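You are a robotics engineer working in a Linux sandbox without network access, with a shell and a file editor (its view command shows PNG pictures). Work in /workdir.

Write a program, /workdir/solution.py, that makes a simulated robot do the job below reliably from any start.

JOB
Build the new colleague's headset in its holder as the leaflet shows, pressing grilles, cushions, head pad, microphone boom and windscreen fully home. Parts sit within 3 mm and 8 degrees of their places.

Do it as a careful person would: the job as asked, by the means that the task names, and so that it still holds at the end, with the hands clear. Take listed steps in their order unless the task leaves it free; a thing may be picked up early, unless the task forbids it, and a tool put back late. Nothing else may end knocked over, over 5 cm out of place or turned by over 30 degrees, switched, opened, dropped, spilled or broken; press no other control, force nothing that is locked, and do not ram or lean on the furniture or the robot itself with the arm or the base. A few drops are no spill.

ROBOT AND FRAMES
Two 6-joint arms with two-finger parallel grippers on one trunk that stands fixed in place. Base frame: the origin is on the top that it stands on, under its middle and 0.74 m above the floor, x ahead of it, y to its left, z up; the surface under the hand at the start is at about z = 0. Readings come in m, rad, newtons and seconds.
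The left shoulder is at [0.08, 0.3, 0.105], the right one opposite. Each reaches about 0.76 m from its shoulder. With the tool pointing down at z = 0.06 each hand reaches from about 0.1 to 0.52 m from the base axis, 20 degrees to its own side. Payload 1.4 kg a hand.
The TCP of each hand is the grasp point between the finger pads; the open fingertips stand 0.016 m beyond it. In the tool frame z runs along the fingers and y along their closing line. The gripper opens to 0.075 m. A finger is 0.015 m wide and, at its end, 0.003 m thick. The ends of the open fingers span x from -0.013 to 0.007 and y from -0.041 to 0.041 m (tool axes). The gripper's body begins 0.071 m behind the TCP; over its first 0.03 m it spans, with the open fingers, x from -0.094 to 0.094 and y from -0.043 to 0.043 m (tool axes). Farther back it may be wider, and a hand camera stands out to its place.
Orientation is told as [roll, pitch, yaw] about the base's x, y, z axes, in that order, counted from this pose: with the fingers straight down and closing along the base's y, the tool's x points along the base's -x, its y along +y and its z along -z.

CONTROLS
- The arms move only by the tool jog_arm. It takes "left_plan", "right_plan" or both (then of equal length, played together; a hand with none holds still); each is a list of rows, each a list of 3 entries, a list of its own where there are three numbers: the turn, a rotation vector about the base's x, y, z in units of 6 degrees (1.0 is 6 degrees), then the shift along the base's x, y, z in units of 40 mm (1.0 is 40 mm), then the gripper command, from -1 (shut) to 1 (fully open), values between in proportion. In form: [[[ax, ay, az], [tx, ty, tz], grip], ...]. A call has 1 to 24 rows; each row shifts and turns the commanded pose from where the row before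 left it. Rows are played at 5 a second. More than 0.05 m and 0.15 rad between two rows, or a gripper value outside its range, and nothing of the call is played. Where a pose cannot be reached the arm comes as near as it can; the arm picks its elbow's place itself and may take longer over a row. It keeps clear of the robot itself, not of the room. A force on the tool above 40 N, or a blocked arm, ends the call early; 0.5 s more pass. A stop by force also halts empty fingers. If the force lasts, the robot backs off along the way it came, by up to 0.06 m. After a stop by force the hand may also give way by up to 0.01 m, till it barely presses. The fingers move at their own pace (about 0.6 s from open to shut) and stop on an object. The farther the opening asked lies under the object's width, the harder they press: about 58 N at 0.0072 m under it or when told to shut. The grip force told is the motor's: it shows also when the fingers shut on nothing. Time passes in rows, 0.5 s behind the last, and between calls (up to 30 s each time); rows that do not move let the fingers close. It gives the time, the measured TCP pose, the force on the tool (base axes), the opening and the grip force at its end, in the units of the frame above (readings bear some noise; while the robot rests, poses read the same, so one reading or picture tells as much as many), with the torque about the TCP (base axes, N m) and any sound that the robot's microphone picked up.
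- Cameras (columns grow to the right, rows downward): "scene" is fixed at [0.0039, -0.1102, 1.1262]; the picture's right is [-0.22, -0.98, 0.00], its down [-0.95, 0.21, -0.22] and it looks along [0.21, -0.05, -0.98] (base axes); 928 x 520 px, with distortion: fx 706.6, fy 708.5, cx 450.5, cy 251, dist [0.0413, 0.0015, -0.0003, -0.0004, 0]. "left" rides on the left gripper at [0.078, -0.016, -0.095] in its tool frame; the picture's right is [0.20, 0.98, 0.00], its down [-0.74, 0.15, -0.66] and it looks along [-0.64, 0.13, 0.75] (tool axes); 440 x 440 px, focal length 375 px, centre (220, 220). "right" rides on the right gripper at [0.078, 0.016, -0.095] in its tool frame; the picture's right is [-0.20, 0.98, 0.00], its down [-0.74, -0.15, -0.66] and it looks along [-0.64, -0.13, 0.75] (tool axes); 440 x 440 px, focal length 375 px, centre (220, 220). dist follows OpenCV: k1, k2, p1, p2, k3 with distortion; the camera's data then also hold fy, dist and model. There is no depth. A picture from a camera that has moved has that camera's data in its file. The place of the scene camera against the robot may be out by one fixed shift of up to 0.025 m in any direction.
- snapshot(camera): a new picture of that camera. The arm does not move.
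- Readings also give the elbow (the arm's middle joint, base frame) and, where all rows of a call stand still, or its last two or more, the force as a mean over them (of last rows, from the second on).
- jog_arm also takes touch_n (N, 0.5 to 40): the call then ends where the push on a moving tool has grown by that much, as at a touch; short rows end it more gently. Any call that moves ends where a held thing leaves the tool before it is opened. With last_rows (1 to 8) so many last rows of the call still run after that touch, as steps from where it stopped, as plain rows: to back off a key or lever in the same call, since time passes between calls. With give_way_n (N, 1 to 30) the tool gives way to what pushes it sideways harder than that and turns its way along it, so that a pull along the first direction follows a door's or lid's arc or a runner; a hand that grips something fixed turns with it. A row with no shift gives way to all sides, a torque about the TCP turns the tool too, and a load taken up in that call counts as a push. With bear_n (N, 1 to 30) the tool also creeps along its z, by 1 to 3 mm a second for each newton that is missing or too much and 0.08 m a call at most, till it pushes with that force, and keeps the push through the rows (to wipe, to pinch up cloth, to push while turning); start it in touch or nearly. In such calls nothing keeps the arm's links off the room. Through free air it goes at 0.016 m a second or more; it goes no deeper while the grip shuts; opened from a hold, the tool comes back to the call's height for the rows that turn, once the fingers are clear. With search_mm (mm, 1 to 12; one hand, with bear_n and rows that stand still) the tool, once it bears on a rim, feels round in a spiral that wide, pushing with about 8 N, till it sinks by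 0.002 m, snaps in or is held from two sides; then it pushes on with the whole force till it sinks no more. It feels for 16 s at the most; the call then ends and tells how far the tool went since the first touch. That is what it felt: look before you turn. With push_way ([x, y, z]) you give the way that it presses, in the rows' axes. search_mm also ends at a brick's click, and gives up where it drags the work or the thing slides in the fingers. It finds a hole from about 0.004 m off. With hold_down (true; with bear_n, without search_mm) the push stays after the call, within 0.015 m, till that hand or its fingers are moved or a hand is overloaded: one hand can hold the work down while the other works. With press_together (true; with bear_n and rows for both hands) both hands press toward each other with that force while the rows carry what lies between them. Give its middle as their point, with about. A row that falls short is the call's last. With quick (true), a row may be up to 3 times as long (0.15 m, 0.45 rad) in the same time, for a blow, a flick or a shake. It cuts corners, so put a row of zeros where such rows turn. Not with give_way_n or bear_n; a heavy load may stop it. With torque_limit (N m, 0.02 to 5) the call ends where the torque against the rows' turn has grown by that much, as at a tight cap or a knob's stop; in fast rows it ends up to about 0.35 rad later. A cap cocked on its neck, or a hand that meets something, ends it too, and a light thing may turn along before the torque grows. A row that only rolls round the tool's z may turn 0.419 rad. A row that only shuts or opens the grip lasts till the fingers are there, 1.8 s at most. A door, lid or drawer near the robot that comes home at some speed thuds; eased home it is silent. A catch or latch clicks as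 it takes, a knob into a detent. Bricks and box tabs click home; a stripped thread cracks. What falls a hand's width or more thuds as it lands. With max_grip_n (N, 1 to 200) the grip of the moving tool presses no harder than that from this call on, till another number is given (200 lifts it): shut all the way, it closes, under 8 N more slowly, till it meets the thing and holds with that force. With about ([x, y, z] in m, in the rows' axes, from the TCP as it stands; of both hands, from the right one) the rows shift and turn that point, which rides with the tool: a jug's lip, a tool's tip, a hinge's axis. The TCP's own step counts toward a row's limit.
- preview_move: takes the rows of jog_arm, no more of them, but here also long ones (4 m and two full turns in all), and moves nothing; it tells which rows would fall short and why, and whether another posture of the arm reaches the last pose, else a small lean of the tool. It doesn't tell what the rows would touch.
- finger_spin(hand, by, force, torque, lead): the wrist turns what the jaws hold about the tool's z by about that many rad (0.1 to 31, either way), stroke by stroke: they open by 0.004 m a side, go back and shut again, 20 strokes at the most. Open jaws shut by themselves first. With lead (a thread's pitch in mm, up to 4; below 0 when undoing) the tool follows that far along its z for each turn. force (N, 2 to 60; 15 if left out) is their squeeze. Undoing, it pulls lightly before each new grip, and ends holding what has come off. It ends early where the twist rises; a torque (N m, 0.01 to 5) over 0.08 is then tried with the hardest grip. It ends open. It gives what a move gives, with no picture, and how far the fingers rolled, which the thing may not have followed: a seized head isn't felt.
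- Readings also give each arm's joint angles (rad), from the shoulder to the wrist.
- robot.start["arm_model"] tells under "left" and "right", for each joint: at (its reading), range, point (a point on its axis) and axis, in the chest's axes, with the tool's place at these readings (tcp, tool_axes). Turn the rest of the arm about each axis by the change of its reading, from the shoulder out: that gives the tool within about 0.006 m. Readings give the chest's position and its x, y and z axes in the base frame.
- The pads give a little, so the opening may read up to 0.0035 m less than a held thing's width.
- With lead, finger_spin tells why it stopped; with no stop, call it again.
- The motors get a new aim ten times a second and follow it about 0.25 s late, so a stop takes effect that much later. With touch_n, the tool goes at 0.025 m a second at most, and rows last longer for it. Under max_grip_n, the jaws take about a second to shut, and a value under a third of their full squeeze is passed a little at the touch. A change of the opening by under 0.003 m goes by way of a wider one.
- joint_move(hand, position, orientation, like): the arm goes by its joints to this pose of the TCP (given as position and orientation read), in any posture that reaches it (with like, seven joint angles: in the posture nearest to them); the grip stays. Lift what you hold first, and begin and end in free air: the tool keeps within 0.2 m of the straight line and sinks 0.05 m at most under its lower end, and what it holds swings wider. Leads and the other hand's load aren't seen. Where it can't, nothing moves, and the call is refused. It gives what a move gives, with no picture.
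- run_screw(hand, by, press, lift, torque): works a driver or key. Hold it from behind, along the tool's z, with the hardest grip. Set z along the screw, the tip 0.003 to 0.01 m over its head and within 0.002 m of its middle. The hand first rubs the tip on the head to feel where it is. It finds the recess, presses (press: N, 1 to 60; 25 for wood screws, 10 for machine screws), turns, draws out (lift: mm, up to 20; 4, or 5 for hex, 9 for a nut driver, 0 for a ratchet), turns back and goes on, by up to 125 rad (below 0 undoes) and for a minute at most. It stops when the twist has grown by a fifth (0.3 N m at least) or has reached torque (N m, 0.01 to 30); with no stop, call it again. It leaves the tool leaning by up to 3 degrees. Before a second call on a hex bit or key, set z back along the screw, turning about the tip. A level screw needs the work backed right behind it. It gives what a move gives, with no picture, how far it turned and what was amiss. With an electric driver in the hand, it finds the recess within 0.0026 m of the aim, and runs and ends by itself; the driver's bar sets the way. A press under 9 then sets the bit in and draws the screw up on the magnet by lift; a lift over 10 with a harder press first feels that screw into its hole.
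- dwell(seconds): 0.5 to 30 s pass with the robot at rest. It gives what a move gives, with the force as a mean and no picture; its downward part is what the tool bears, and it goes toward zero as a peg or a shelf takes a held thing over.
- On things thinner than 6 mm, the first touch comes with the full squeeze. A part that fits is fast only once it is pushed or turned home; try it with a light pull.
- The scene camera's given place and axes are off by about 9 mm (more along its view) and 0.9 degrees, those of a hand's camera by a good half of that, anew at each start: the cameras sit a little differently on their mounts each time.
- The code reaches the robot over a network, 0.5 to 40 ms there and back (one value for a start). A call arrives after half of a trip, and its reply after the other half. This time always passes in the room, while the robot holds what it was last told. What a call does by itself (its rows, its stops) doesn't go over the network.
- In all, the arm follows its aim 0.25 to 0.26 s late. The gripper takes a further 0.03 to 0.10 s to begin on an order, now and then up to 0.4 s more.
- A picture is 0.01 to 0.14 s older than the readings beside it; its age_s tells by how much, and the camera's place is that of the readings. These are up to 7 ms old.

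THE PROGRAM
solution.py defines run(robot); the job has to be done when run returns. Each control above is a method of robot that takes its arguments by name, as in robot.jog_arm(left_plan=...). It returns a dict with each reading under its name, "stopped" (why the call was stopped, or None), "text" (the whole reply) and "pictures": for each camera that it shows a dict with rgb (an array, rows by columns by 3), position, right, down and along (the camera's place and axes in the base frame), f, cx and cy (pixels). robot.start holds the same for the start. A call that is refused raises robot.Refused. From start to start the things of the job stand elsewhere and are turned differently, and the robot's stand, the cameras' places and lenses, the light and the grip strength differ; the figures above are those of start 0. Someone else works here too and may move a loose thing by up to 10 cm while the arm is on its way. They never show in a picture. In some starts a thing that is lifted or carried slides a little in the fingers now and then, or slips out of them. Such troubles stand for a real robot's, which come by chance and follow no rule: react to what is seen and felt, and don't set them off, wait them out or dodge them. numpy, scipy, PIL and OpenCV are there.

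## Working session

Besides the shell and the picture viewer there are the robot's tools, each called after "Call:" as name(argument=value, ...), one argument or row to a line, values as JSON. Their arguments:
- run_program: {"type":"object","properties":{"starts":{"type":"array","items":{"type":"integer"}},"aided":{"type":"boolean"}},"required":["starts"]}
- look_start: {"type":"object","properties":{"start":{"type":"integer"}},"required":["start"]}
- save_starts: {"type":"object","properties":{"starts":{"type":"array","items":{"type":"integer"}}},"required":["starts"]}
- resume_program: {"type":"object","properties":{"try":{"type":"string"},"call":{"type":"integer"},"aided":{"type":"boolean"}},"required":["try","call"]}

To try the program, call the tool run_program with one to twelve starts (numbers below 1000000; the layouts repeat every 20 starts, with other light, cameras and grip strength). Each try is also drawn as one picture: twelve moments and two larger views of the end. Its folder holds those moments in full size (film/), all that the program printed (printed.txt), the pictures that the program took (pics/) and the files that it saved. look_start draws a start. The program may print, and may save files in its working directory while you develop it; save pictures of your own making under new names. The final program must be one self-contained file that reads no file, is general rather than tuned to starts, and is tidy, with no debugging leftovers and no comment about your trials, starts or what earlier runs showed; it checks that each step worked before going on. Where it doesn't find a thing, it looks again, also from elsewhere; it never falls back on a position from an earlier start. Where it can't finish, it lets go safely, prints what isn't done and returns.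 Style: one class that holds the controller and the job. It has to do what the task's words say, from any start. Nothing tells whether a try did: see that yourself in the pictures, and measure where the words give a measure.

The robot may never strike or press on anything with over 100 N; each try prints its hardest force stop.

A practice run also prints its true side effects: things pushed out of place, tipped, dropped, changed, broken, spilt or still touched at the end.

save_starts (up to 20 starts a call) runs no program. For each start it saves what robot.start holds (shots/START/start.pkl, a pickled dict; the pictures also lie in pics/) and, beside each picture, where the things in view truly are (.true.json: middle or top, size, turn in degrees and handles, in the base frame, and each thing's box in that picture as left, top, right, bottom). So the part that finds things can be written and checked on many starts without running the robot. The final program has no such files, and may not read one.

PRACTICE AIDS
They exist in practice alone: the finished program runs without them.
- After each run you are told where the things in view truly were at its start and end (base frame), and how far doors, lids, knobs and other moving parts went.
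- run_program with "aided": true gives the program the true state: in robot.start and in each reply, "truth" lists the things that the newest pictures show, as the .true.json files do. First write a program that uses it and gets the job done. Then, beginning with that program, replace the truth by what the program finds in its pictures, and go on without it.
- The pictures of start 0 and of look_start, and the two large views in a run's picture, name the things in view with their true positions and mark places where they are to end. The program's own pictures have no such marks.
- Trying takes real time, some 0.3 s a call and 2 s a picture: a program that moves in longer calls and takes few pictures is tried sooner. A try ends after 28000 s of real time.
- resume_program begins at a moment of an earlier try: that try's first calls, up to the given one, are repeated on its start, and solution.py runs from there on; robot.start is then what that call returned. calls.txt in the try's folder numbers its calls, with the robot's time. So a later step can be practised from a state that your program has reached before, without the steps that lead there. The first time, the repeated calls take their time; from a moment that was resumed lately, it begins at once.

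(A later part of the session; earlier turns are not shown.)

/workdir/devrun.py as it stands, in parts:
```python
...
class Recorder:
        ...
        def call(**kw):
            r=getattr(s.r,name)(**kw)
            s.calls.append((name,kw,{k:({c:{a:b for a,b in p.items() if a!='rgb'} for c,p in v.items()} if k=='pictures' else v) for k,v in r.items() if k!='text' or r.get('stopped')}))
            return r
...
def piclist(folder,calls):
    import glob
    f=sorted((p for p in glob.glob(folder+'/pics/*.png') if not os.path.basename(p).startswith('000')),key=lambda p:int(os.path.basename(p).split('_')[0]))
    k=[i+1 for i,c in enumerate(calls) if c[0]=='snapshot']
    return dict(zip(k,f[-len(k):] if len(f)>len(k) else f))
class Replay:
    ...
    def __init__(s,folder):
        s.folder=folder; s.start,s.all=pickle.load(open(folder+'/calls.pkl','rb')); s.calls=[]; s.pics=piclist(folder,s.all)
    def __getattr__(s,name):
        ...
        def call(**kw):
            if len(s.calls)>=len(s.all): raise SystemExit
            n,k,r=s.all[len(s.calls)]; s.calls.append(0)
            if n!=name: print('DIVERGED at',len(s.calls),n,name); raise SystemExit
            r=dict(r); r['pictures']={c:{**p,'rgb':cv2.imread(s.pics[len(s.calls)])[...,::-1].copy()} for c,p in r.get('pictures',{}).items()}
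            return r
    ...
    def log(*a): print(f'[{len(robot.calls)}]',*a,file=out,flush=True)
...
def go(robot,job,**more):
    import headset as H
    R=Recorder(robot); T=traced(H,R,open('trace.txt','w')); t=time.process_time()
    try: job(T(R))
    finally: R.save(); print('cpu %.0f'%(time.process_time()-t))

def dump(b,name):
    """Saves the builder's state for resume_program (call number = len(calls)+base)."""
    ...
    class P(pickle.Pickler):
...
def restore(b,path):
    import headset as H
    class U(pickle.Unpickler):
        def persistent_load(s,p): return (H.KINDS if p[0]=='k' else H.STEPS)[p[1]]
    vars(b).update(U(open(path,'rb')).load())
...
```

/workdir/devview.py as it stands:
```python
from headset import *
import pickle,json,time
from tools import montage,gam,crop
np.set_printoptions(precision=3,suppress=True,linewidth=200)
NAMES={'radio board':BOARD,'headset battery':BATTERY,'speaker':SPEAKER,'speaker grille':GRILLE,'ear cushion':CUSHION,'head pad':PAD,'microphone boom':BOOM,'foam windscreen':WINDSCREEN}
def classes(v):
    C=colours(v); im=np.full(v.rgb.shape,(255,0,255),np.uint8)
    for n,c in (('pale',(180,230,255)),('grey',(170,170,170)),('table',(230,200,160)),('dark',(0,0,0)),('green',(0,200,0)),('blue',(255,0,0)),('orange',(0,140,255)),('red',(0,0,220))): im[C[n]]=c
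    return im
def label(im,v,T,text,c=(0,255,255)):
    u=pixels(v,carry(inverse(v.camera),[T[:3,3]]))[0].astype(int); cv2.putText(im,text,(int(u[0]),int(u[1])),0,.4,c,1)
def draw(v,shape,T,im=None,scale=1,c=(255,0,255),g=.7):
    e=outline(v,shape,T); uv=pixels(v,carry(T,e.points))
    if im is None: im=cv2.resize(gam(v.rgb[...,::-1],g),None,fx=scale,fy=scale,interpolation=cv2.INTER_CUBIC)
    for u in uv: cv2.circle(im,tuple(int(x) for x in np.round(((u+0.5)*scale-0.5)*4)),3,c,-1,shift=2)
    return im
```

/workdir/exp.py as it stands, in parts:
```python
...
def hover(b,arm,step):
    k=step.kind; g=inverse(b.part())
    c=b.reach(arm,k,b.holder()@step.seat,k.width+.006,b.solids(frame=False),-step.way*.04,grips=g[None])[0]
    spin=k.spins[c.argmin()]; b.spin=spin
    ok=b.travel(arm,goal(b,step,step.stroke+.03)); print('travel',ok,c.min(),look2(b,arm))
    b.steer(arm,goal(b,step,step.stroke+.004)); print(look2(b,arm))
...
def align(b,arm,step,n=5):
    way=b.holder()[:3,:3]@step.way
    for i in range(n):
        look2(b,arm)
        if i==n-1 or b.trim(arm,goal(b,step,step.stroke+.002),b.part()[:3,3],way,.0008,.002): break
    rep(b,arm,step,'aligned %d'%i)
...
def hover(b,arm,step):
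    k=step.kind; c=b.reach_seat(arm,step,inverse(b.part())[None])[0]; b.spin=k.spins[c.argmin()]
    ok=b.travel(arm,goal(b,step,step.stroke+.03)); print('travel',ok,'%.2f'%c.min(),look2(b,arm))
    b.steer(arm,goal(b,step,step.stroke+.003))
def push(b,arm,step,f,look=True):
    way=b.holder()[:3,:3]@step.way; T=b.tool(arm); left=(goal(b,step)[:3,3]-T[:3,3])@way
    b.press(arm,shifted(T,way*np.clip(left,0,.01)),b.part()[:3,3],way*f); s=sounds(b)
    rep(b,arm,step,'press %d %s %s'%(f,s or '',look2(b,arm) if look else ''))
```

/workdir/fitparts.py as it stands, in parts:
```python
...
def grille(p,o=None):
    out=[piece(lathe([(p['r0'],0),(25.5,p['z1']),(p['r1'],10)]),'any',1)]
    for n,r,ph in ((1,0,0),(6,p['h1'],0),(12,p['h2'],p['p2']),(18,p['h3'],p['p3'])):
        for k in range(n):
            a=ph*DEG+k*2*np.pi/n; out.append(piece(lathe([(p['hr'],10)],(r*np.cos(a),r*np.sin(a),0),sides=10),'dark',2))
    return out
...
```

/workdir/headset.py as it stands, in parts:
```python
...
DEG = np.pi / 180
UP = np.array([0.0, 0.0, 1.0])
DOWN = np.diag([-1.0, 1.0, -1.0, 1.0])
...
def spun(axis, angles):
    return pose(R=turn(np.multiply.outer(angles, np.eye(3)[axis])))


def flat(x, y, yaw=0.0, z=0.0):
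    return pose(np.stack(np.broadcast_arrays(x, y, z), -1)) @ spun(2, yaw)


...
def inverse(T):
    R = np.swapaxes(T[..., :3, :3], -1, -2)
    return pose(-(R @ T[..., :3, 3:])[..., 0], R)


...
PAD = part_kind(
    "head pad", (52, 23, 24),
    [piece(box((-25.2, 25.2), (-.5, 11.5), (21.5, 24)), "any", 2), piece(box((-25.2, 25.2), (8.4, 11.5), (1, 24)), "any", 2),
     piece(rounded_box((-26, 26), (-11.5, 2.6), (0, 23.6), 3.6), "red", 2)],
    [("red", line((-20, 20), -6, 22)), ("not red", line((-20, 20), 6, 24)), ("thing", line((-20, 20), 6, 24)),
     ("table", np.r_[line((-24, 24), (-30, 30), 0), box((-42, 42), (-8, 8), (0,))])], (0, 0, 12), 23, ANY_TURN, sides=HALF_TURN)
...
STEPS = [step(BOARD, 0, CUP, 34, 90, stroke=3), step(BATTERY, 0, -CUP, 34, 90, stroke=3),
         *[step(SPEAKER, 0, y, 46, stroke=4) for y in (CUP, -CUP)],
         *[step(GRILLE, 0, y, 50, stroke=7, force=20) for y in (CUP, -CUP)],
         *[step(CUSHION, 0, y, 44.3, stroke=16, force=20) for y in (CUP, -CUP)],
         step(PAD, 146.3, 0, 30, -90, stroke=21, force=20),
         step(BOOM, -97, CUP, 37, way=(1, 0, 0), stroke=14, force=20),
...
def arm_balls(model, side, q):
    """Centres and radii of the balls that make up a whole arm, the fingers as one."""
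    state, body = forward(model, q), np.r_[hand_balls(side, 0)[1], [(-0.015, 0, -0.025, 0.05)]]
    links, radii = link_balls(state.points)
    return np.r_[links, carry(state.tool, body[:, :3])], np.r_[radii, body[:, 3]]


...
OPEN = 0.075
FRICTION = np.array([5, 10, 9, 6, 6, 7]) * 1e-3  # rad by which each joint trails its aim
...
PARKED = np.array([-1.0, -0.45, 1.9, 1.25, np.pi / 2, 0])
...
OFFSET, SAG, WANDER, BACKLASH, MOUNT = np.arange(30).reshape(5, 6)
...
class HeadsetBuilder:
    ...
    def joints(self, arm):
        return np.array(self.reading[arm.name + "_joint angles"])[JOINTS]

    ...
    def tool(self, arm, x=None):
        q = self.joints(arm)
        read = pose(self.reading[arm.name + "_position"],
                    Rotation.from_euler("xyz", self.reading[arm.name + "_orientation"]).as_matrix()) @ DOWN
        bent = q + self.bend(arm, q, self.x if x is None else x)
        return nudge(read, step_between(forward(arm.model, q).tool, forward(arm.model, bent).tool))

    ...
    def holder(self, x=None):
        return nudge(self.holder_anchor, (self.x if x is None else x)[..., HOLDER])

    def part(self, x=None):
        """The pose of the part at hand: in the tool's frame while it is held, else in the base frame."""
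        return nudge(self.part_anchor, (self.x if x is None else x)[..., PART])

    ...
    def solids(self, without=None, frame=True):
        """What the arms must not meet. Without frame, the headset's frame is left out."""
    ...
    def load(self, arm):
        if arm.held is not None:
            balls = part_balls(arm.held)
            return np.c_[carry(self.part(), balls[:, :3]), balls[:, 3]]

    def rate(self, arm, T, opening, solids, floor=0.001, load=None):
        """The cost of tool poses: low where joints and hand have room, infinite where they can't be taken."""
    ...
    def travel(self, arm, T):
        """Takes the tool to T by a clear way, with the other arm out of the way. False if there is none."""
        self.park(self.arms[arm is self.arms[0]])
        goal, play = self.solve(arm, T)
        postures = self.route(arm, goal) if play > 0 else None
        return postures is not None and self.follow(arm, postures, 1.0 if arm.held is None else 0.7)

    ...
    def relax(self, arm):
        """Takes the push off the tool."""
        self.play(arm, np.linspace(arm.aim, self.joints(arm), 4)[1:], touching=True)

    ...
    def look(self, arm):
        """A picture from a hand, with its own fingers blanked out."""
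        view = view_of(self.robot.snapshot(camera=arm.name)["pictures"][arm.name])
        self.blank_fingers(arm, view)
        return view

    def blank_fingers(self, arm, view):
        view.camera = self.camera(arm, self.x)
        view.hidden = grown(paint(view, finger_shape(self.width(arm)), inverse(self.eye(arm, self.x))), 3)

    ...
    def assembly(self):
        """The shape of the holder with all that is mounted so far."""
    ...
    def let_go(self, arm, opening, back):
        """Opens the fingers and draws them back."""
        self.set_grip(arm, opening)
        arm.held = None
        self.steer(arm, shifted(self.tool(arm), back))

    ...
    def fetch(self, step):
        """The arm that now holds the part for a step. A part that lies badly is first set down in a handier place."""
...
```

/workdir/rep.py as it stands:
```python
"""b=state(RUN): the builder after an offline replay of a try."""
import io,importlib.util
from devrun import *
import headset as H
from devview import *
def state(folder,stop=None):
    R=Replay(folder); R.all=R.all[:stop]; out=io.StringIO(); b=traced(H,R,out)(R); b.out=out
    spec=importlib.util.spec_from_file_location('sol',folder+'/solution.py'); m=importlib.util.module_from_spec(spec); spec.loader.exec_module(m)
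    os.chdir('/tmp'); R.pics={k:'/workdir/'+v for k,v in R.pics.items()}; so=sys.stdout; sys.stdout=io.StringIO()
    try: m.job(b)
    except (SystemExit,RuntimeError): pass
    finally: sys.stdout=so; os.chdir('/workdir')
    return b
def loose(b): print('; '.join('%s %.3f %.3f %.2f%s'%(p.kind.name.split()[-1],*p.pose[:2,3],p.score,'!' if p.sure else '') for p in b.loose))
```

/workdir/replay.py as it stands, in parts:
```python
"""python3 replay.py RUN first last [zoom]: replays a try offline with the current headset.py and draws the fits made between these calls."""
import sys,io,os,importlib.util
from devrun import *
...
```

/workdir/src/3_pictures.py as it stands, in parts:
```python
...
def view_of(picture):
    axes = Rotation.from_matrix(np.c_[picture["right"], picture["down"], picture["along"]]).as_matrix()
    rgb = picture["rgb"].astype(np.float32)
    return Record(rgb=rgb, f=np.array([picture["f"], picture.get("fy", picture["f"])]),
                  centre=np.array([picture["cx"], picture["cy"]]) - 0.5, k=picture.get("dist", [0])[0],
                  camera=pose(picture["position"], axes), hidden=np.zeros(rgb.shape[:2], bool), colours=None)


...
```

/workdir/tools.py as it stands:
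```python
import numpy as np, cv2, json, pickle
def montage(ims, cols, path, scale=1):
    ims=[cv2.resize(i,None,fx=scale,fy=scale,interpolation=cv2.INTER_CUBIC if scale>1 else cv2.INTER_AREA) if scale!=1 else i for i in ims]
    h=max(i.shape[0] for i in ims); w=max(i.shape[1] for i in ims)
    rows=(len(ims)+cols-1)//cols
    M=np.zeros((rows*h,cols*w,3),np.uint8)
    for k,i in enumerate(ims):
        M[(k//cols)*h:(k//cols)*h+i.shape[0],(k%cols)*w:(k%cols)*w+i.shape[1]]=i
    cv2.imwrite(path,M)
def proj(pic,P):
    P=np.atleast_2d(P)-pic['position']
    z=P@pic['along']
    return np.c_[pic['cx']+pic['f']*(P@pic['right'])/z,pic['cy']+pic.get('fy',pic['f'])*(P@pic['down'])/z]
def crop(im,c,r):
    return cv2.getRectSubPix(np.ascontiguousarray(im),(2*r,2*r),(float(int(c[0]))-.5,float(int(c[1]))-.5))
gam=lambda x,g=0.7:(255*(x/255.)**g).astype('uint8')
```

Call:
resume_program(
  try="021_start0",
  call=170,
)

```text
start 0: the program ran to its end; ended at 266 s after 19 calls; force stops 0; side effects: none; picture: runs/022_start0/film.png
truly, at the start (base frame, m): radio board middle [0.294, 0.209, 0.006], turned 70.0 degrees; headset battery middle [0.373, -0.406, 0.006], turned 91.0 degrees; speaker middle [0.373, 0.339, 0.006], turned 99.0 degrees; speaker middle [0.272, -0.261, 0.006], turned 34.0 degrees; speaker grille middle [0.101, 0.068, 0.005], turned 65.0 degrees; ear cushion middle [0.139, 0.199, 0.013], turned -45.0 degrees; speaker grille middle [0.243, -0.574, 0.005], turned -105.0 degrees; ear cushion middle [0.135, -0.112, 0.013], turned -117.0 degrees; head pad middle [0.168, -0.237, 0.012], turned -25.0 degrees; microphone boom middle [0.302, 0.12, 0.006], turned 36.0 degrees; foam windscreen middle [0.467, -0.447, 0.011],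 turned 38.0 degrees; headset frame middle [0.334, -0.1, 0.041], turned -90.0 degrees; leaflet middle [0.567, -0.124, 0.133], turned -88.0 degrees
truly, at the end (base frame, m): headset battery middle [0.279, -0.15, 0.04], turned -90.0 degrees; speaker middle [0.279, -0.149, 0.052], turned 39.0 degrees; speaker grille middle [0.28, -0.05, 0.055], turned 59.0 degrees; ear cushion middle [0.139, 0.199, 0.013], turned -45.0 degrees; speaker grille middle [0.243, -0.574, 0.005], turned -105.0 degrees; ear cushion middle [0.135, -0.112, 0.013], turned -117.0 degrees; head pad middle [0.168, -0.237, 0.012], turned -25.0 degrees; microphone boom middle [0.302, 0.12, 0.006], turned 36.0 degrees; foam windscreen middle [0.467, -0.447, 0.011], turned 38.0 degrees; headset frame middle [0.334, -0.1, 0.041], turned -90.0 degrees; leaflet middle [0.567, -0.124, 0.133], turned -88.0 degrees
press 2 {'heard': 'snap'} (True, True) [ 0.2 -0.1 -0.   1.6 10.1 -5.3] F [0.8 0.1 1.4] w 50.1 
press 4  (True, True) [ 0.2 -0.1 -0.1  0.3 12.9 -5.2] F [ 0.1 -0.4  4.6] w 50.1 
press 8  (True, True) [ 0.2 -0.  -0.1  0.  15.2 -4.9] F [-0.1 -0.2  9.9] w 50.1 
press 12  (True, True) [ 0.1 -0.1 -0.1  0.2 15.4 -4.4] F [-0.8  0.  12.8] w 50.1 
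press 16  (True, True) [ 0.1 -0.1 -0.3 -3.7 15.7 -4.3] F [-0.8  0.7 16.5] w 50.1 
press 20  (True, True) [ 0.1 -0.2 -0.4 -3.7 14.6 -4.3] F [-0.3  1.4 20.5] w 50.1 
press 25  (False, True) [ 0.4 -0.2 -5.  -4.7 17.  -6.2] F [ 0.3  0.9 23.3] w 50.4 
relaxed [-0.4  0.1 -4.8 -1.5 23.6 -5.5] F [ 0.6 -0.4 -0.9] w 50.1 
cpu 1
```

```bash
cd /workdir; cat > solution.py <<'E'
import sys; sys.path.insert(0,'/workdir')
from exp import *
def job(b):
    restore(b,'/workdir/runs/021_start0/grille.state'); arm=b.builder; step=STEPS[4]
    for n,step in list(enumerate(STEPS))[4:]:
        if n>4: arm=b.fetch(step); print(step.kind.name,arm.name); hover(b,arm,step); align(b,arm,step); dump(b,'s%d'%n)
        for f in (2,5,8,12,16):
            push(b,arm,step,f)
            if any('heard' in r for _,_,r in b.robot.calls[-3:]): break
        b.relax(arm); b.let_go(arm,step.kind.ajar,.04*UP); b.mounted.append(step); b.look(arm)
def run(robot): go(robot,job)
E
```

```text
(no output)
```

Call:
resume_program(
  try="021_start0",
  call=170,
)

```text
start 0: the program ran to its end; ended at 613 s after 241 calls; force stops 0; side effects: none; picture: runs/023_start0/film.png
truly, at the start (base frame, m): radio board middle [0.294, 0.209, 0.006], turned 70.0 degrees; headset battery middle [0.373, -0.406, 0.006], turned 91.0 degrees; speaker middle [0.373, 0.339, 0.006], turned 99.0 degrees; speaker middle [0.272, -0.261, 0.006], turned 34.0 degrees; speaker grille middle [0.101, 0.068, 0.005], turned 65.0 degrees; ear cushion middle [0.139, 0.199, 0.013], turned -45.0 degrees; speaker grille middle [0.243, -0.574, 0.005], turned -105.0 degrees; ear cushion middle [0.135, -0.112, 0.013], turned -117.0 degrees; head pad middle [0.168, -0.237, 0.012], turned -25.0 degrees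; microphone boom middle [0.302, 0.12, 0.006], turned 36.0 degrees; foam windscreen middle [0.467, -0.447, 0.011], turned 38.0 degrees; headset frame middle [0.334, -0.1, 0.041], turned -90.0 degrees; leaflet middle [0.567, -0.124, 0.133], turned -88.0 degrees
truly, at the end (base frame, m): speaker grille middle [0.281, -0.05, 0.055], turned 59.0 degrees; ear cushion middle [0.281, -0.05, 0.057], turned 15.0 degrees; speaker grille middle [0.279, -0.15, 0.055], turned -91.0 degrees; ear cushion middle [0.279, -0.15, 0.057], turned -169.0 degrees; head pad middle [0.427, -0.108, 0.044], turned -91.0 degrees; microphone boom middle [0.182, -0.048, 0.037], turned -92.0 degrees; foam windscreen middle [0.121, -0.046, 0.037], turned -91.0 degrees; headset frame middle [0.334, -0.101, 0.041], turned -91.0 degrees; leaflet middle [0.567, -0.124, 0.133], turned -88.0 degrees
press 2 {'heard': 'snap'} (True, True) [ 0.1 -0.1 -0.   1.7  9.4 -6.6] F [0.3 1.5 3.7] w 50.1 
grille right
travel True 0.61 (True, True)
aligned 1 [-0.6 -0.4  8.4 -2.  -2.4 -1.1] F [ 0.3  0.2 -0.3] w 49.8 
state s5 at call 63
press 2 {'heard': 'snap'} (True, True) [-0.6  0.1 -0.  -3.2  7.2 -3.1] F [1.2 0.5 5. ] w 49.8 
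cushion left
travel True 1.06 (True, True)
aligned 4 [-0.7  0.7 15.8  0.   0.5 -4.6] F [ 0.5 -0.8  1.2] w 56.6 
state s6 at call 95
press 2  (True, True) [ -0.3   0.6  13.2 -13.   -0.8  -5.3] F [0.  0.5 6.4] w 56.6 
press 5  (True, True) [ -0.1   1.1  11.4 -38.4   5.4  -2.4] F [-0.6  0.9 11. ] w 56.6 
press 8 {'heard': 'snap'} (True, True) [ -0.3   0.9  -2.1 -39.7  12.1  -0.1] F [ 1.6 -2.5  8.5] w 56.6 
cushion right
travel True 0.73 (True, True)
aligned 1 [ 0.2  0.2 16.5 -4.   2.8 -7.4] F [ 0.5 -0.4  0.1] w 56.8 
state s7 at call 127
press 2  (True, True) [-0.8 -0.4  2.  -8.1  9.5 -3.6] F [-0.3  0.3  0.4] w 56.8 
press 5 {'heard': 'snap'} (True, True) [-0.4 -0.2  0.  -9.9 10.8  1.8] F [-0.7 -0.6  7.1] w 56.8 
head pad right
travel True 1.15 (True, True)
aligned 4 [-0.4  0.2 22.9 -1.4 -2.  -7.3] F [-0.6 -0.6 -0.3] w 22.7 
state s8 at call 157
press 2  (True, True) [ -2.1  -3.2   7.5 -19.3   5.6 -13.6] F [-0.1  0.7  0.4] w 22.7 
press 5  (True, True) [ -2.6  -7.3  -3.8 -38.1  11.7 -15.5] F [ 0.3 -0.7  4.2] w 22.7 
press 8  (True, True) [ -2.6  -7.6  -5.  -35.5  11.8 -18.6] F [0.8 0.5 9.8] w 22.7 
press 12  (True, True) [ -2.7  -8.7  -5.9 -31.9  13.4 -20.3] F [ 0.3  0.  13.6] w 22.7 
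press 16  (True, True) [ -2.7  -9.1  -6.3 -28.4  12.7 -21.5] F [-0.6 -0.2 18.3] w 22.7 
microphone boom right
travel True 0.76 (True, True)
aligned 1 [-16.   -0.4   0.4   0.7   5.6   2. ] F [-0.3 -0.3  0.4] w 10.1 
state s9 at call 192
press 2  (True, False) [-4.8 -0.7  1.2  1.2  2.7  9.3] F [-2.8 -1.  -0.3] w 10.1 
press 5  (True, False) [-0.9 -1.5  1.  -5.8  6.9 15.2] F [-7.6 -1.7  0.4] w 10.1 
press 8  (True, False) [-0.1 -1.7  1.  -6.8  8.3 17.6] F [-8.9 -1.9 -0.5] w 10.1 
press 12 {'heard': 'snap'} (False, False) [ 3.6 -1.2  1.6  0.1 -0.3 11.8] F [-8.8 -0.3 -3.2] w 10.1 
windscreen right
travel True 1.46 (True, False)
aligned 4 [-25.9   0.2  -0.4 -15.4  -1.7 -12.9] F [ 0.  -1.3  0.3] w 22.1 
state s10 at call 233
press 2  (True, False) [ -7.4   1.8   1.3 -11.8 -33.  -33.6] F [-0.8  0.1 -1.5] w 22.1 
press 5 {'heard': 'snap'} (True, False) [ -1.7   1.6   1.3 -21.1 -27.1 -30.6] F [-7.3  0.2  0.1] w 22.1 
cpu 14
```

```bash
cd /workdir; cat > pics.py <<'E'
"""python3 pics.py RUN half call call...: the hand pictures at or after these calls, turned upright, cropped round the fingertips."""
import pickle,sys,os
from devrun import piclist
from tools import *
f=sys.argv[1]; h=int(sys.argv[2]); st,c=pickle.load(open(f+'/calls.pkl','rb')); P=piclist(f,c); ks=sorted(P); ims=[]
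for k in sys.argv[3:]:
    k=min([j for j in ks if j>=int(k)] or [ks[-1]]); im=gam(cv2.imread(P[k]))
    if 'scene' not in P[k]: im=im[::-1,::-1]; y=min(245,440-h); im=im[y-h:y+h,220-h:220+h]
    im=cv2.resize(im,(330,330),interpolation=cv2.INTER_CUBIC); cv2.putText(im,str(k),(3,14),0,.5,(0,255,0),1); ims.append(im)
if os.path.exists('v/a.png'): os.remove('v/a.png')
montage(ims,min(4,len(ims)),'v/a.png')
E
python3 pics.py runs/023_start0 130 157 159 161 171 192 200 204 233 235 237 241; grep -n "NO\|CUT\|False" runs/023_start0/trace.txt | head -30
```

```text
160:[194]   learn see_holder NO sup 0.12 n 169 surp 0 [-0.2  0.   0.2 -0.4  0.3 -0.6]
164:[196]   learn see_holder NO sup 0.13 n 163 surp 0 [ 0.3 -0.1  0.2 -0.5  0.3  0.9]
168:[198]   learn see_holder NO sup 0.13 n 163 surp 0 [ 0.2 -0.2 -0.  -0.  -0.3  1. ]
171:[200]   learn see_held NO sup 0.28 n 70 surp 0 [ 0.  -0.1  0.1 -4.2  0.6  0.7]
172:[200]   learn see_holder NO sup 0.11 n 163 surp 0 [-0.  -0.1 -0.2  0.3 -0.7  0.2]
176:[208] < pick False
184:[223]   learn see_holder NO sup 0.09 n 97 surp 0 [ 1.  -0.3 -0.1  0.6  1.4  2.3]
186:[225]   learn see_holder NO sup 0.25 n 123 surp 0 [ 1.6 -0.4 -0.   0.5  2.2  3.6]
188:[227]   learn see_holder NO sup 0.17 n 129 surp 0 [-1.1  0.3  0.1 -0.4 -1.1 -2.5]
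190:[229]   learn see_holder NO sup 0.08 n 125 surp 0 [ 0.1  0.1  0.2 -0.6  0.8  0.3]
192:[231]   learn see_holder NO sup 0.19 n 128 surp 0 [-1.2  0.3  0.2 -0.7 -0.9 -2.7]
194:[233]   learn see_holder NO sup 0.28 n 123 surp 0 [ 1.3 -0.3  0.   0.3  2.   2.9]
199:[235]   learn see_holder NO sup 0.26 n 113 surp 0 [-0.4  0.1 -0.  -0.  -0.5 -0.8]
203:[237]   learn see_holder NO sup 0.25 n 114 surp 0 [-0.6  0.1 -0.  -0.  -0.7 -1.4]
```

View /workdir/v/a.png

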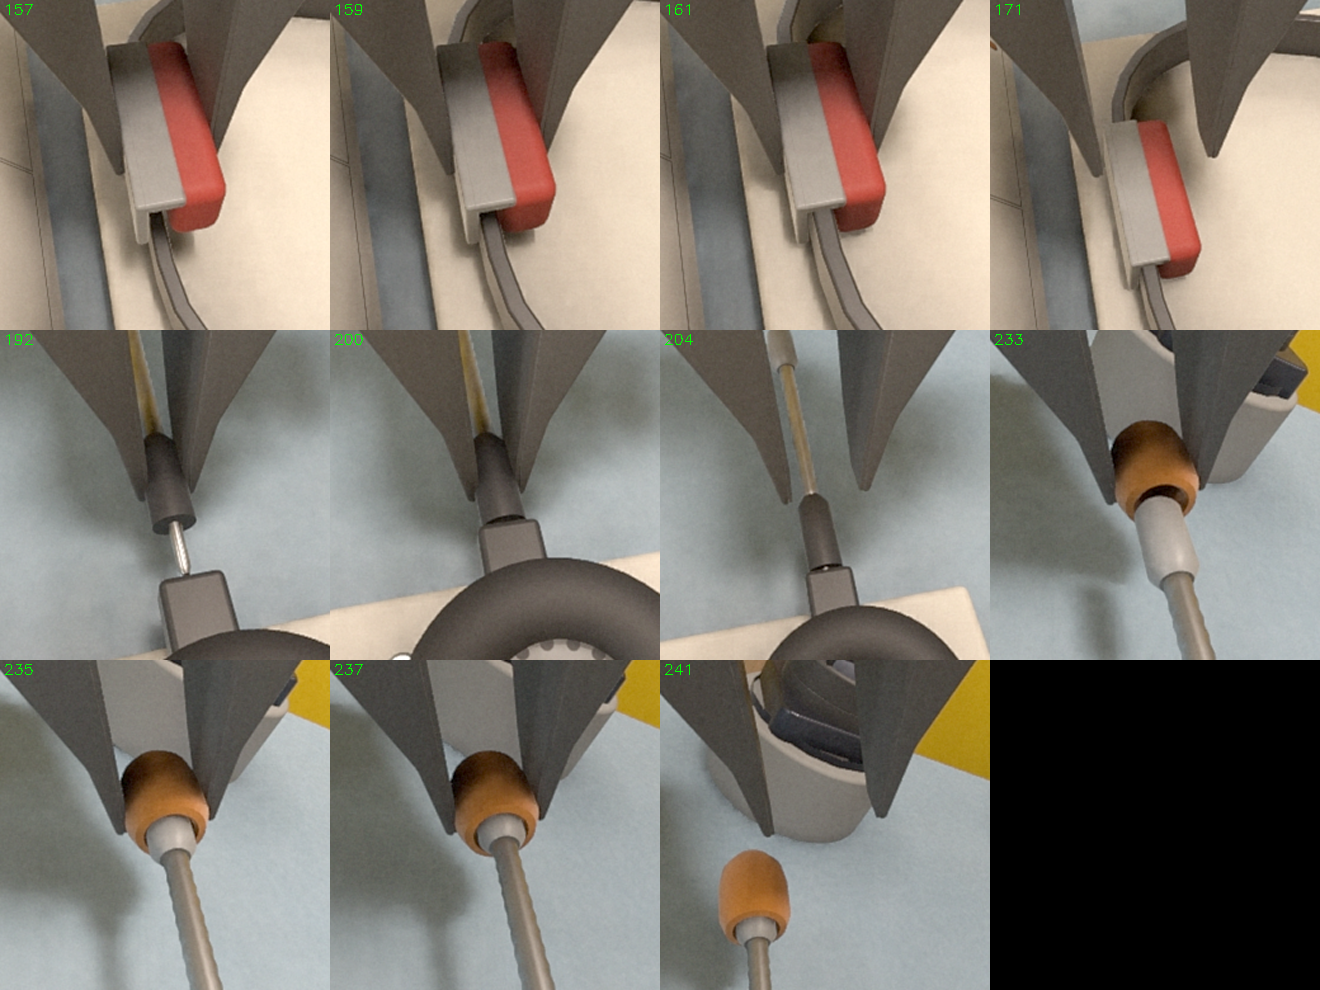

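```bash
cd /workdir; python3 - <<'E'
import pickle,numpy as np
st,c=pickle.load(open('runs/023_start0/calls.pkl','rb'))
for i,(n,k,r) in enumerate(c,1):
    if n=='jog_arm' and (138<=i<=146 or 154<=i<=171): print(i,len(k.get('right_plan',[])),r['right_position'],r['right_orientation'],r['right_ft_force'],r['right_gripper_width'],r.get('heard',''))
E
sed -n '/^\[15[5-9]/p;/^\[16[0-8]/p' runs/023_start0/trace.txt | grep learn
```

```text
138 3 [0.1667, -0.2382, 0.0561] [0.005, 0.14, -0.41] [-0.5, -0.7, 0.3] 0.0451 
140 4 [0.1664, -0.2385, 0.0261] [0.007, 0.139, -0.399] [-0.1, 1.0, -0.4] 0.0451 
142 2 [0.1666, -0.2377, 0.0234] [0.004, 0.145, -0.408] [0.0, -0.4, 0.8] 0.0451 
143 3 [0.1657, -0.2369, 0.0228] [0.007, 0.146, -0.41] [-0.7, 0.2, 0.2] 0.0227 
144 5 [0.1661, -0.2364, 0.0646] [0.012, 0.14, -0.406] [0.1, -0.5, -0.5] 0.0227 
146 22 [0.4274, -0.097, 0.1068] [0.024, 0.15, -1.546] [-1.2, -0.4, 0.2] 0.0227 
154 5 [0.4268, -0.099, 0.081] [0.024, 0.152, -1.555] [0.2, 0.2, -0.7] 0.0227 
156 5 [0.4269, -0.0984, 0.0808] [0.021, 0.155, -1.555] [-0.6, -0.6, -0.3] 0.0227 
158 5 [0.4255, -0.1013, 0.0652] [0.012, 0.138, -1.562] [-0.1, 0.7, 0.4] 0.0227 
160 5 [0.4251, -0.1047, 0.0535] [0.005, 0.119, -1.564] [0.3, -0.7, 4.2] 0.0227 
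162 4 [0.4248, -0.1053, 0.0523] [0.003, 0.115, -1.567] [0.8, 0.5, 9.8] 0.0227 
164 4 [0.4242, -0.1057, 0.0513] [0.0, 0.113, -1.567] [0.3, 0.0, 13.6] 0.0227 
166 4 [0.4236, -0.1062, 0.0506] [-0.002, 0.111, -1.567] [-0.6, -0.2, 18.3] 0.0227 
168 3 [0.425, -0.1037, 0.0537] [0.007, 0.124, -1.564] [1.7, 0.6, 2.8] 0.0227 
169 3 [0.4247, -0.1037, 0.053] [0.005, 0.124, -1.564] [0.1, 0.5, -0.4] 0.0297 
170 5 [0.4244, -0.1043, 0.0922] [0.005, 0.121, -1.564] [-0.4, 0.5, 0.4] 0.0297 
[155]   learn see_held ok sup 0.64 n 86 surp 0 [ 0.  -0.  -0.1  0.3 -0.   0.9]
[155]   learn see_holder ok sup 0.50 n 383 surp 0 [ 0.3 -0.  -0.   1.2  0.6  0.8]
[157]   learn see_held ok sup 0.65 n 86 surp 0 [ 0.   0.  -0.1  0.6 -0.1  0.5]
[157]   learn see_holder ok sup 0.50 n 390 surp 0 [ 0.5  0.2 -0.1  0.7  0.3  1.2]
[159]   learn see_held ok sup 0.64 n 86 surp 0 [ 0.  -0.  -0.1 -0.3  0.5  1.4]
[159]   learn see_holder ok sup 0.46 n 361 surp 0 [0.4 0.1 0.  0.9 0.6 0.8]
[161]   learn see_held ok sup 0.63 n 86 surp 0 [ 0.  -0.  -0.1  0.4  0.2  0.2]
[161]   learn see_holder ok sup 0.50 n 332 surp 1 [ 0.2 -0.   0.2  0.7  1.  -0.4]
[163]   learn see_held ok sup 0.60 n 88 surp 0 [-0.  -0.1 -0.1  6.7  0.3 -0.4]
[163]   learn see_holder ok sup 0.50 n 332 surp 1 [-0.2  0.5  0.3  0.   0.5 -0.8]
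[165]   learn see_held ok sup 0.63 n 88 surp 0 [-0.  -0.  -0.2  6.1  0.  -0.4]
[165]   learn see_holder ok sup 0.53 n 324 surp 2 [-0.9  0.1  0.  -0.2  1.1 -2.4]
[167]   learn see_held ok sup 0.61 n 90 surp 0 [ 0.  -0.  -0.2  5.2 -0.4  0.9]
[167]   learn see_holder ok sup 0.53 n 324 surp 4 [-1.4  0.3  0.2 -1.3 -0.1 -3. ]
```

View /workdir/start0/pics/000_scene.png

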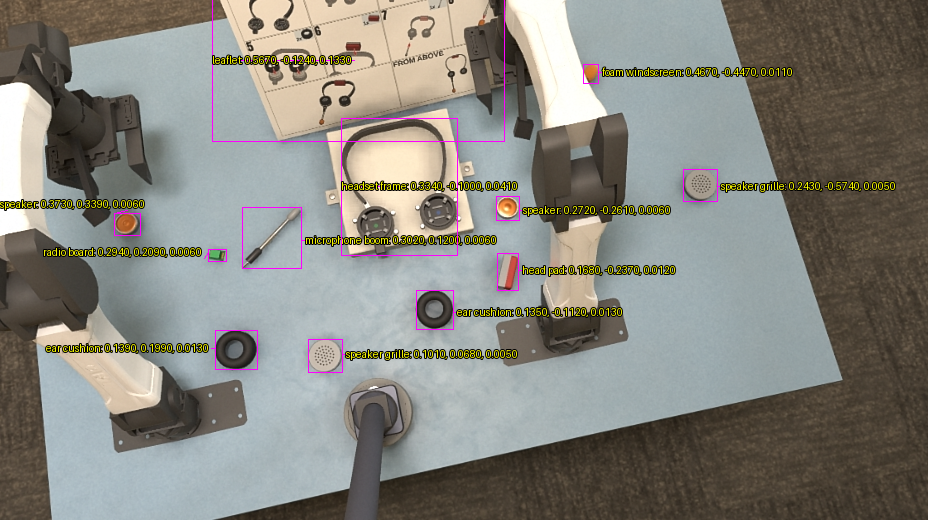

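```bash
cd /workdir; python3 - <<'E'
from rep import *
import exp
for stop in (141,143,145,147,149,157,161,167):
    b=state('runs/023_start0',stop); a=b.arms[1]
    T=b.tool(a); print(stop,'tool',T[:3,3]*1000,'read',np.array(b.reading['right_position'])*1000,'part',b.part()[:3,3]*1000,'H',b.holder()[:3,3]*1000,'wander',(b.x[30+WANDER]*1000).round(),'sag',(b.x[30+SAG]*1000).round())
print(inverse(PAD.grips[1])[:3,3]*1000)
E
python3 replay.py runs/023_start0 139 161 >/dev/null
```

```text
Traceback (most recent call last):
  File "<stdin>", line 4, in <module>
  File "/workdir/rep.py", line 10, in state
    try: m.job(b)
         ~~~~~^^^
  File "/workdir/runs/023_start0/solution.py", line 9, in job
    if any('heard' in r for _,_,r in b.robot.calls[-3:]): break
       ~~~^^^^^^^^^^^^^^^^^^^^^^^^^^^^^^^^^^^^^^^^^^^^^^
  File "/workdir/runs/023_start0/solution.py", line 9, in <genexpr>
    if any('heard' in r for _,_,r in b.robot.calls[-3:]): break
                            ^^^^^
TypeError: cannot unpack non-iterable int object
Traceback (most recent call last):
  File "/workdir/replay.py", line 19, in <module>
    try: m.job(T(R))
         ~~~~~^^^^^^
  File "/workdir/runs/023_start0/solution.py", line 9, in job
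    if any('heard' in r for _,_,r in b.robot.calls[-3:]): break
       ~~~^^^^^^^^^^^^^^^^^^^^^^^^^^^^^^^^^^^^^^^^^^^^^^
  File "/workdir/runs/023_start0/solution.py", line 9, in <genexpr>
    if any('heard' in r for _,_,r in b.robot.calls[-3:]): break
                            ^^^^^
TypeError: cannot unpack non-iterable int object
```

View /workdir/v/a.png

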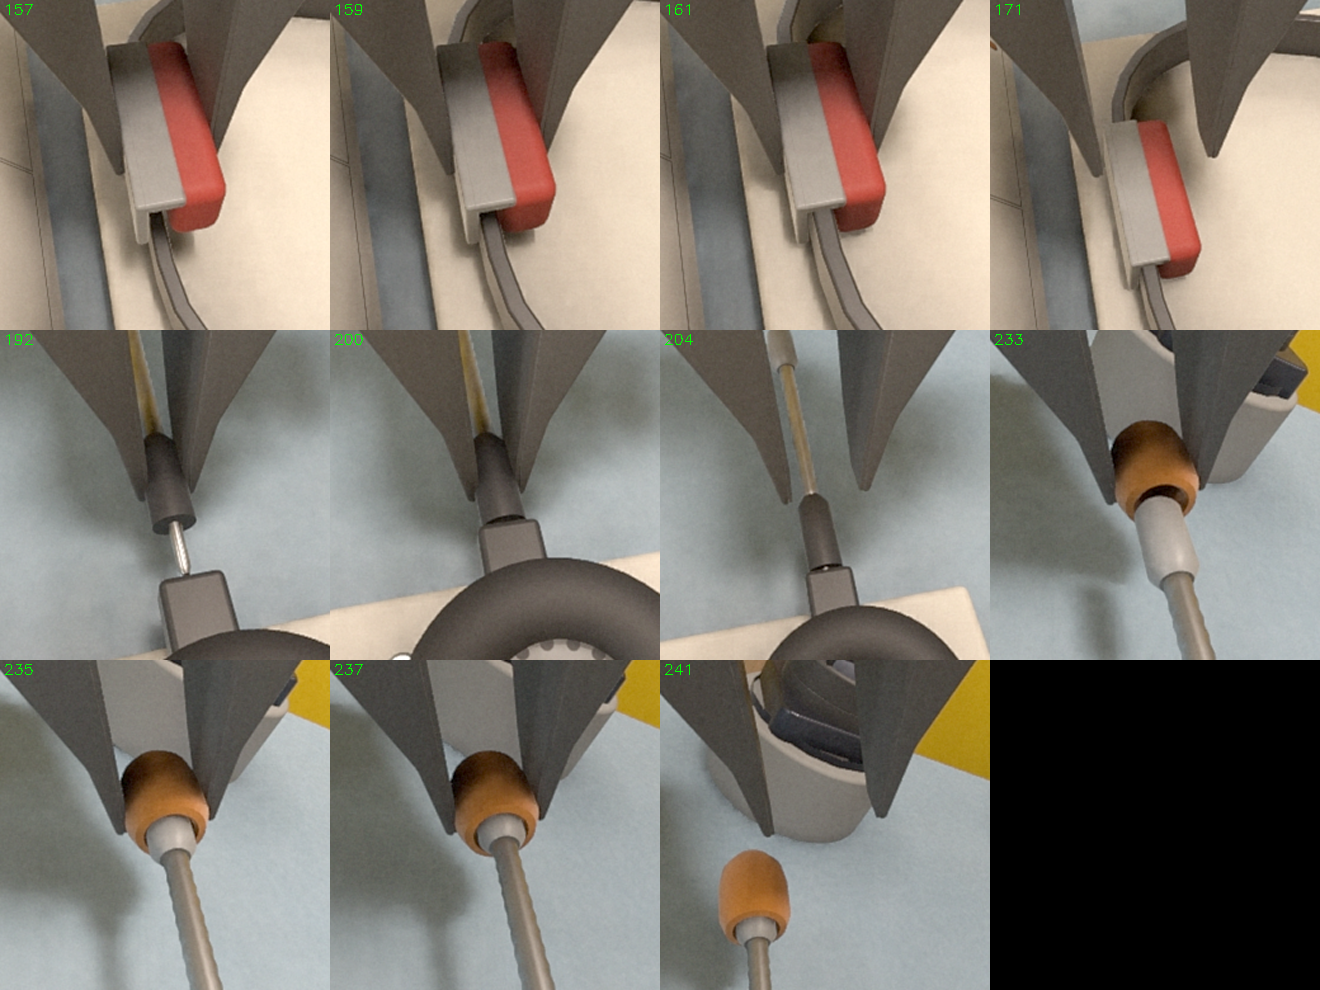

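```bash
cd /workdir; rm -f v/a.png; sed -i 's/n,k,r=s.all\[len(s.calls)\]; s.calls.append(0)/n,k,r=s.all[len(s.calls)]; s.calls.append((n,k,r))/' devrun.py; sed -i 's/^import sys,io,os,importlib.util/import sys,io,os,importlib.util\nif os.path.exists("v\/a.png"): os.remove("v\/a.png")/' replay.py; python3 - <<'E'
from rep import *
import exp
for stop in (141,143,145,147,149,157,161,167):
    b=state('runs/023_start0',stop); a=b.arms[1]
    T=b.tool(a); print(stop,'tool',T[:3,3]*1000,'read',np.array(b.reading['right_position'])*1000,'part',b.part()[:3,3]*1000,'H',b.holder()[:3,3]*1000,'wander',(b.x[30+WANDER]*1000).round(),'sag',(b.x[30+SAG]*1000).round())
print(inverse(PAD.grips[1])[:3,3]*1000)
E
python3 replay.py runs/023_start0 139 149 >/dev/null
```

```text
141 tool [ 164.534 -237.905   27.283] read [ 166.4 -238.5   26.1] part [ 163.999 -235.979    0.011] H [275.81  -98.377  -0.093] wander [-0. -1.  0.  0.  0.  0.] sag [  0. -26.   1. -40. -43.  -1.]
143 tool [ 163.991 -236.251   24.012] read [ 165.7 -236.9   22.8] part [-2.361  0.    24.519] H [275.81  -98.377  -0.093] wander [-0. -1.  0.  0.  0.  0.] sag [  0. -26.   1. -40. -43.  -1.]
145 tool [ 164.121 -235.811   65.84 ] read [ 166.1 -236.4   64.6] part [-3.374 -0.157 23.631] H [275.812 -98.376  -0.092] wander [-0. -1.  0.  0.  0.  0.] sag [  0. -26.   1. -40. -44.  -1.]
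147 tool [423.939 -96.538 103.103] read [427.4 -97.  106.8] part [-3.321 -0.12  23.464] H [275.837 -98.369  -0.09 ] wander [-0.  2.  1.  0.  1. -0.] sag [  0. -34.  -3. -39. -46.  -1.]
149 tool [420.947 -97.647  76.114] read [425.9 -98.7  80.1] part [-3.274 -0.092 23.352] H [275.677 -98.454  -0.09 ] wander [0. 2. 2. 1. 1. 0.] sag [  0. -37.  -4. -48. -44.  -1.]
157 tool [421.562 -97.307  76.206] read [426.9 -98.4  80.8] part [-3.148 -0.047 23.168] H [275.451 -98.564  -0.087] wander [1. 3. 2. 1. 1. 1.] sag [  0. -40.  -5. -56. -43.  -1.]
161 tool [ 419.648 -104.059   49.422] read [ 425.1 -104.7   53.5] part [-3.12  -0.026 23.128] H [275.367 -98.611  -0.087] wander [1. 3. 2. 2. 1. 1.] sag [  0. -41.  -5. -56. -43.  -1.]
167 tool [ 419.513 -106.046   46.796] read [ 423.6 -106.2   50.6] part [-2.838  0.002 23.011] H [275.316 -98.615  -0.077] wander [1. 3. 2. 1. 1. 2.] sag [  0. -41.  -5. -61. -43.  -3.]
[ 1.781 -0.    24.672]
```

View /workdir/v/a.png

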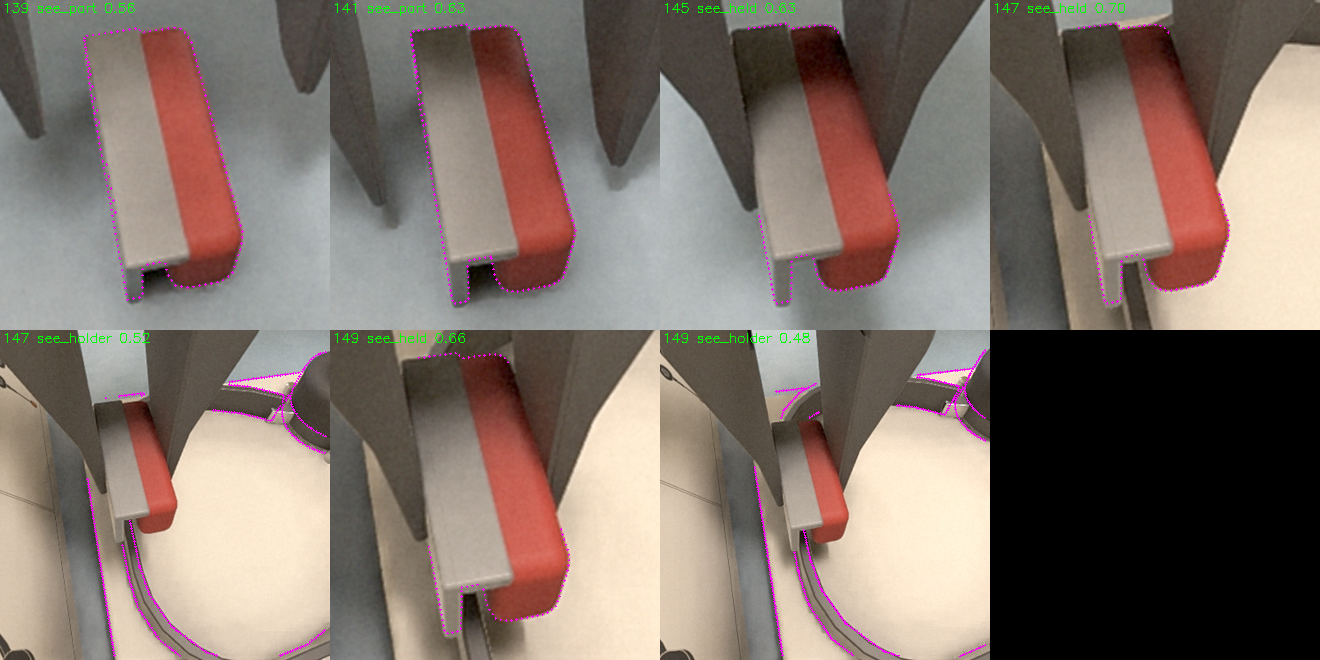

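```bash
cd /workdir; rm -f v/a.png; python3 - <<'E'
from rep import *
b=state('runs/023_start0',149); a=b.arms[1]
P=piclist('runs/023_start0',b.robot.all); v=view_of({**b.robot.all[148][2]['pictures']['right'],'rgb':cv2.imread(P[149])[...,::-1]}); b.blank_fingers(a,v)
im=draw(v,b.assembly(),inverse(v.camera)@b.holder(),scale=2.4)
cv2.imwrite('v/a.png',im[::-1,::-1][150:,200:])
E
```

```text
(no output)
```

View /workdir/v/a.png

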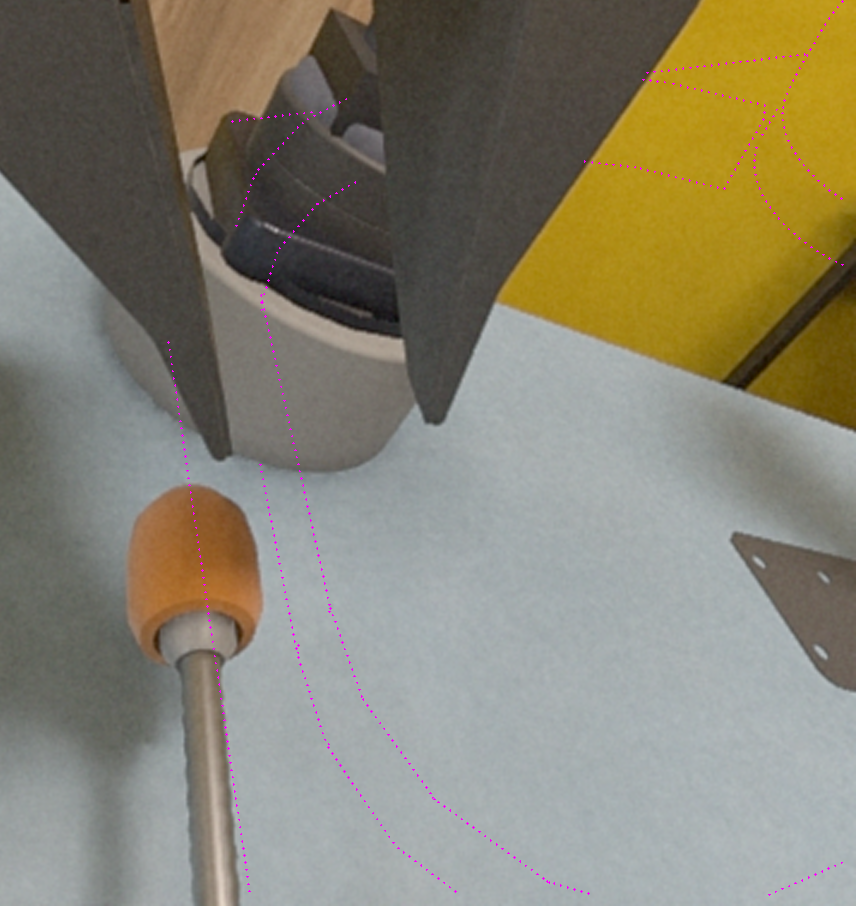

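```bash
cd /workdir; rm -f v/a.png; cat >> rep.py <<'E'
def lastview(b):
    R=b.robot; k=max(i for i in R.pics if i<=len(R.calls)); c,p=next(iter(R.calls[k-1][2]['pictures'].items()))
    v=view_of({**p,'rgb':cv2.imread(R.pics[k])[...,::-1]})
    if c!='scene': b.blank_fingers(b.arms[c=='right'],v)
    return v
E
python3 - <<'E'
from rep import *
b=state('runs/023_start0',149); v=lastview(b)
im=draw(v,b.assembly(),inverse(v.camera)@b.holder(),scale=2.4)
cv2.imwrite('v/a.png',im[::-1,::-1][150:,200:])
E
```

```text
(no output)
```

View /workdir/v/a.png

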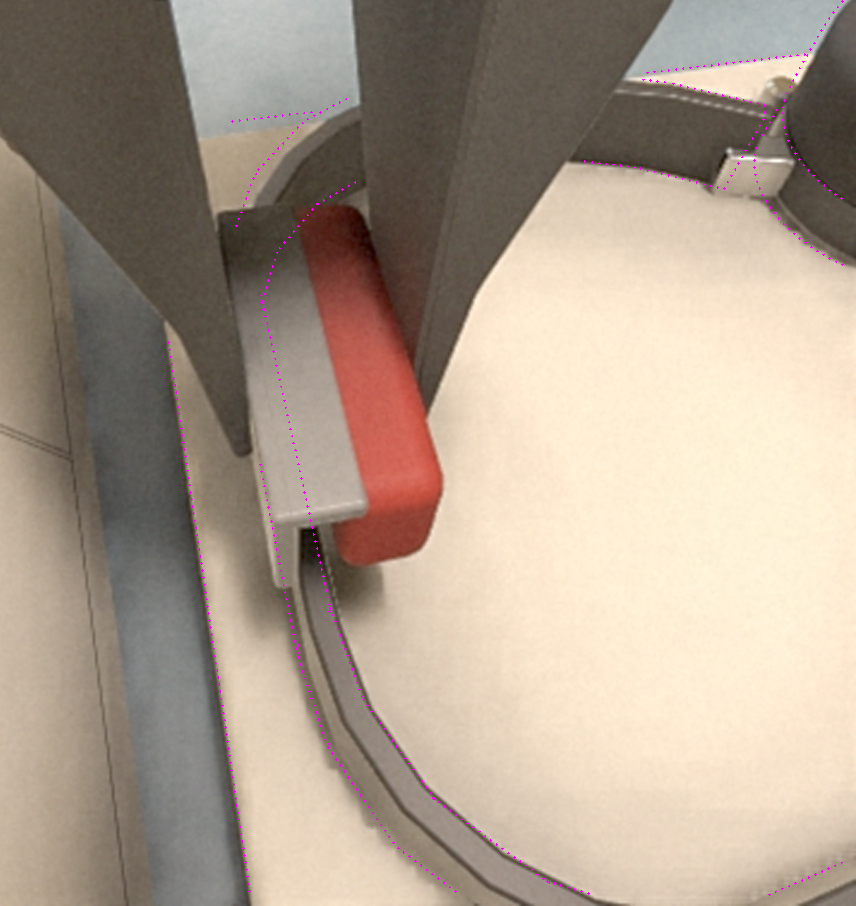

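```bash
cd /workdir; cat > solution.py <<'E'
import sys; sys.path.insert(0,'/workdir')
from exp import *
def job(b):
    restore(b,'/workdir/runs/017_start0/cal.state'); arm=b.builder; arm.lag=.7*FRICTION; log=[]; H=b.holder()
    for a in b.arms: a.parked=arm_balls(a.model,a.side,PARKED)
    arm.grip=OPEN
    for x,y,z,yaw,tilt in [(.146,0,.10,90,0),(.146,0,.075,90,8),(.146,0,.075,-30,0),(.146,0,.075,0,0),(.146,0,.075,30,8),(.146,0,.08,135,0),(.10,0,.075,0,24),(.06,0,.08,0,24),(.09,0,.09,90,24),(.09,-.08,.08,90,24),(.12,-.1,.08,100,28),(.09,0,.14,60,0),(.09,0,.14,120,0),(.09,0,.09,-50,16),(.09,-.07,.075,0,8),(.09,.07,.075,0,8),(.03,-.1,.07,90,24),(-.06,.05,.07,0,16)]:
        T=H@flat(x,y,yaw*DEG,z)@spun(1,-tilt*DEG)@DOWN
        if np.isfinite(b.rate(arm,T[None],OPEN,b.solids())[0]) and b.travel(arm,T):
            v=b.look(arm); log.append((v.rgb.astype(np.uint8),v.hidden,inverse(v.camera)@H,b.joints(arm)))
        else: print('no',x,y,z,yaw,tilt)
    pickle.dump(log,open('log.pkl','wb'))
def run(robot): go(robot,job)
E
```

```text
(no output)
```

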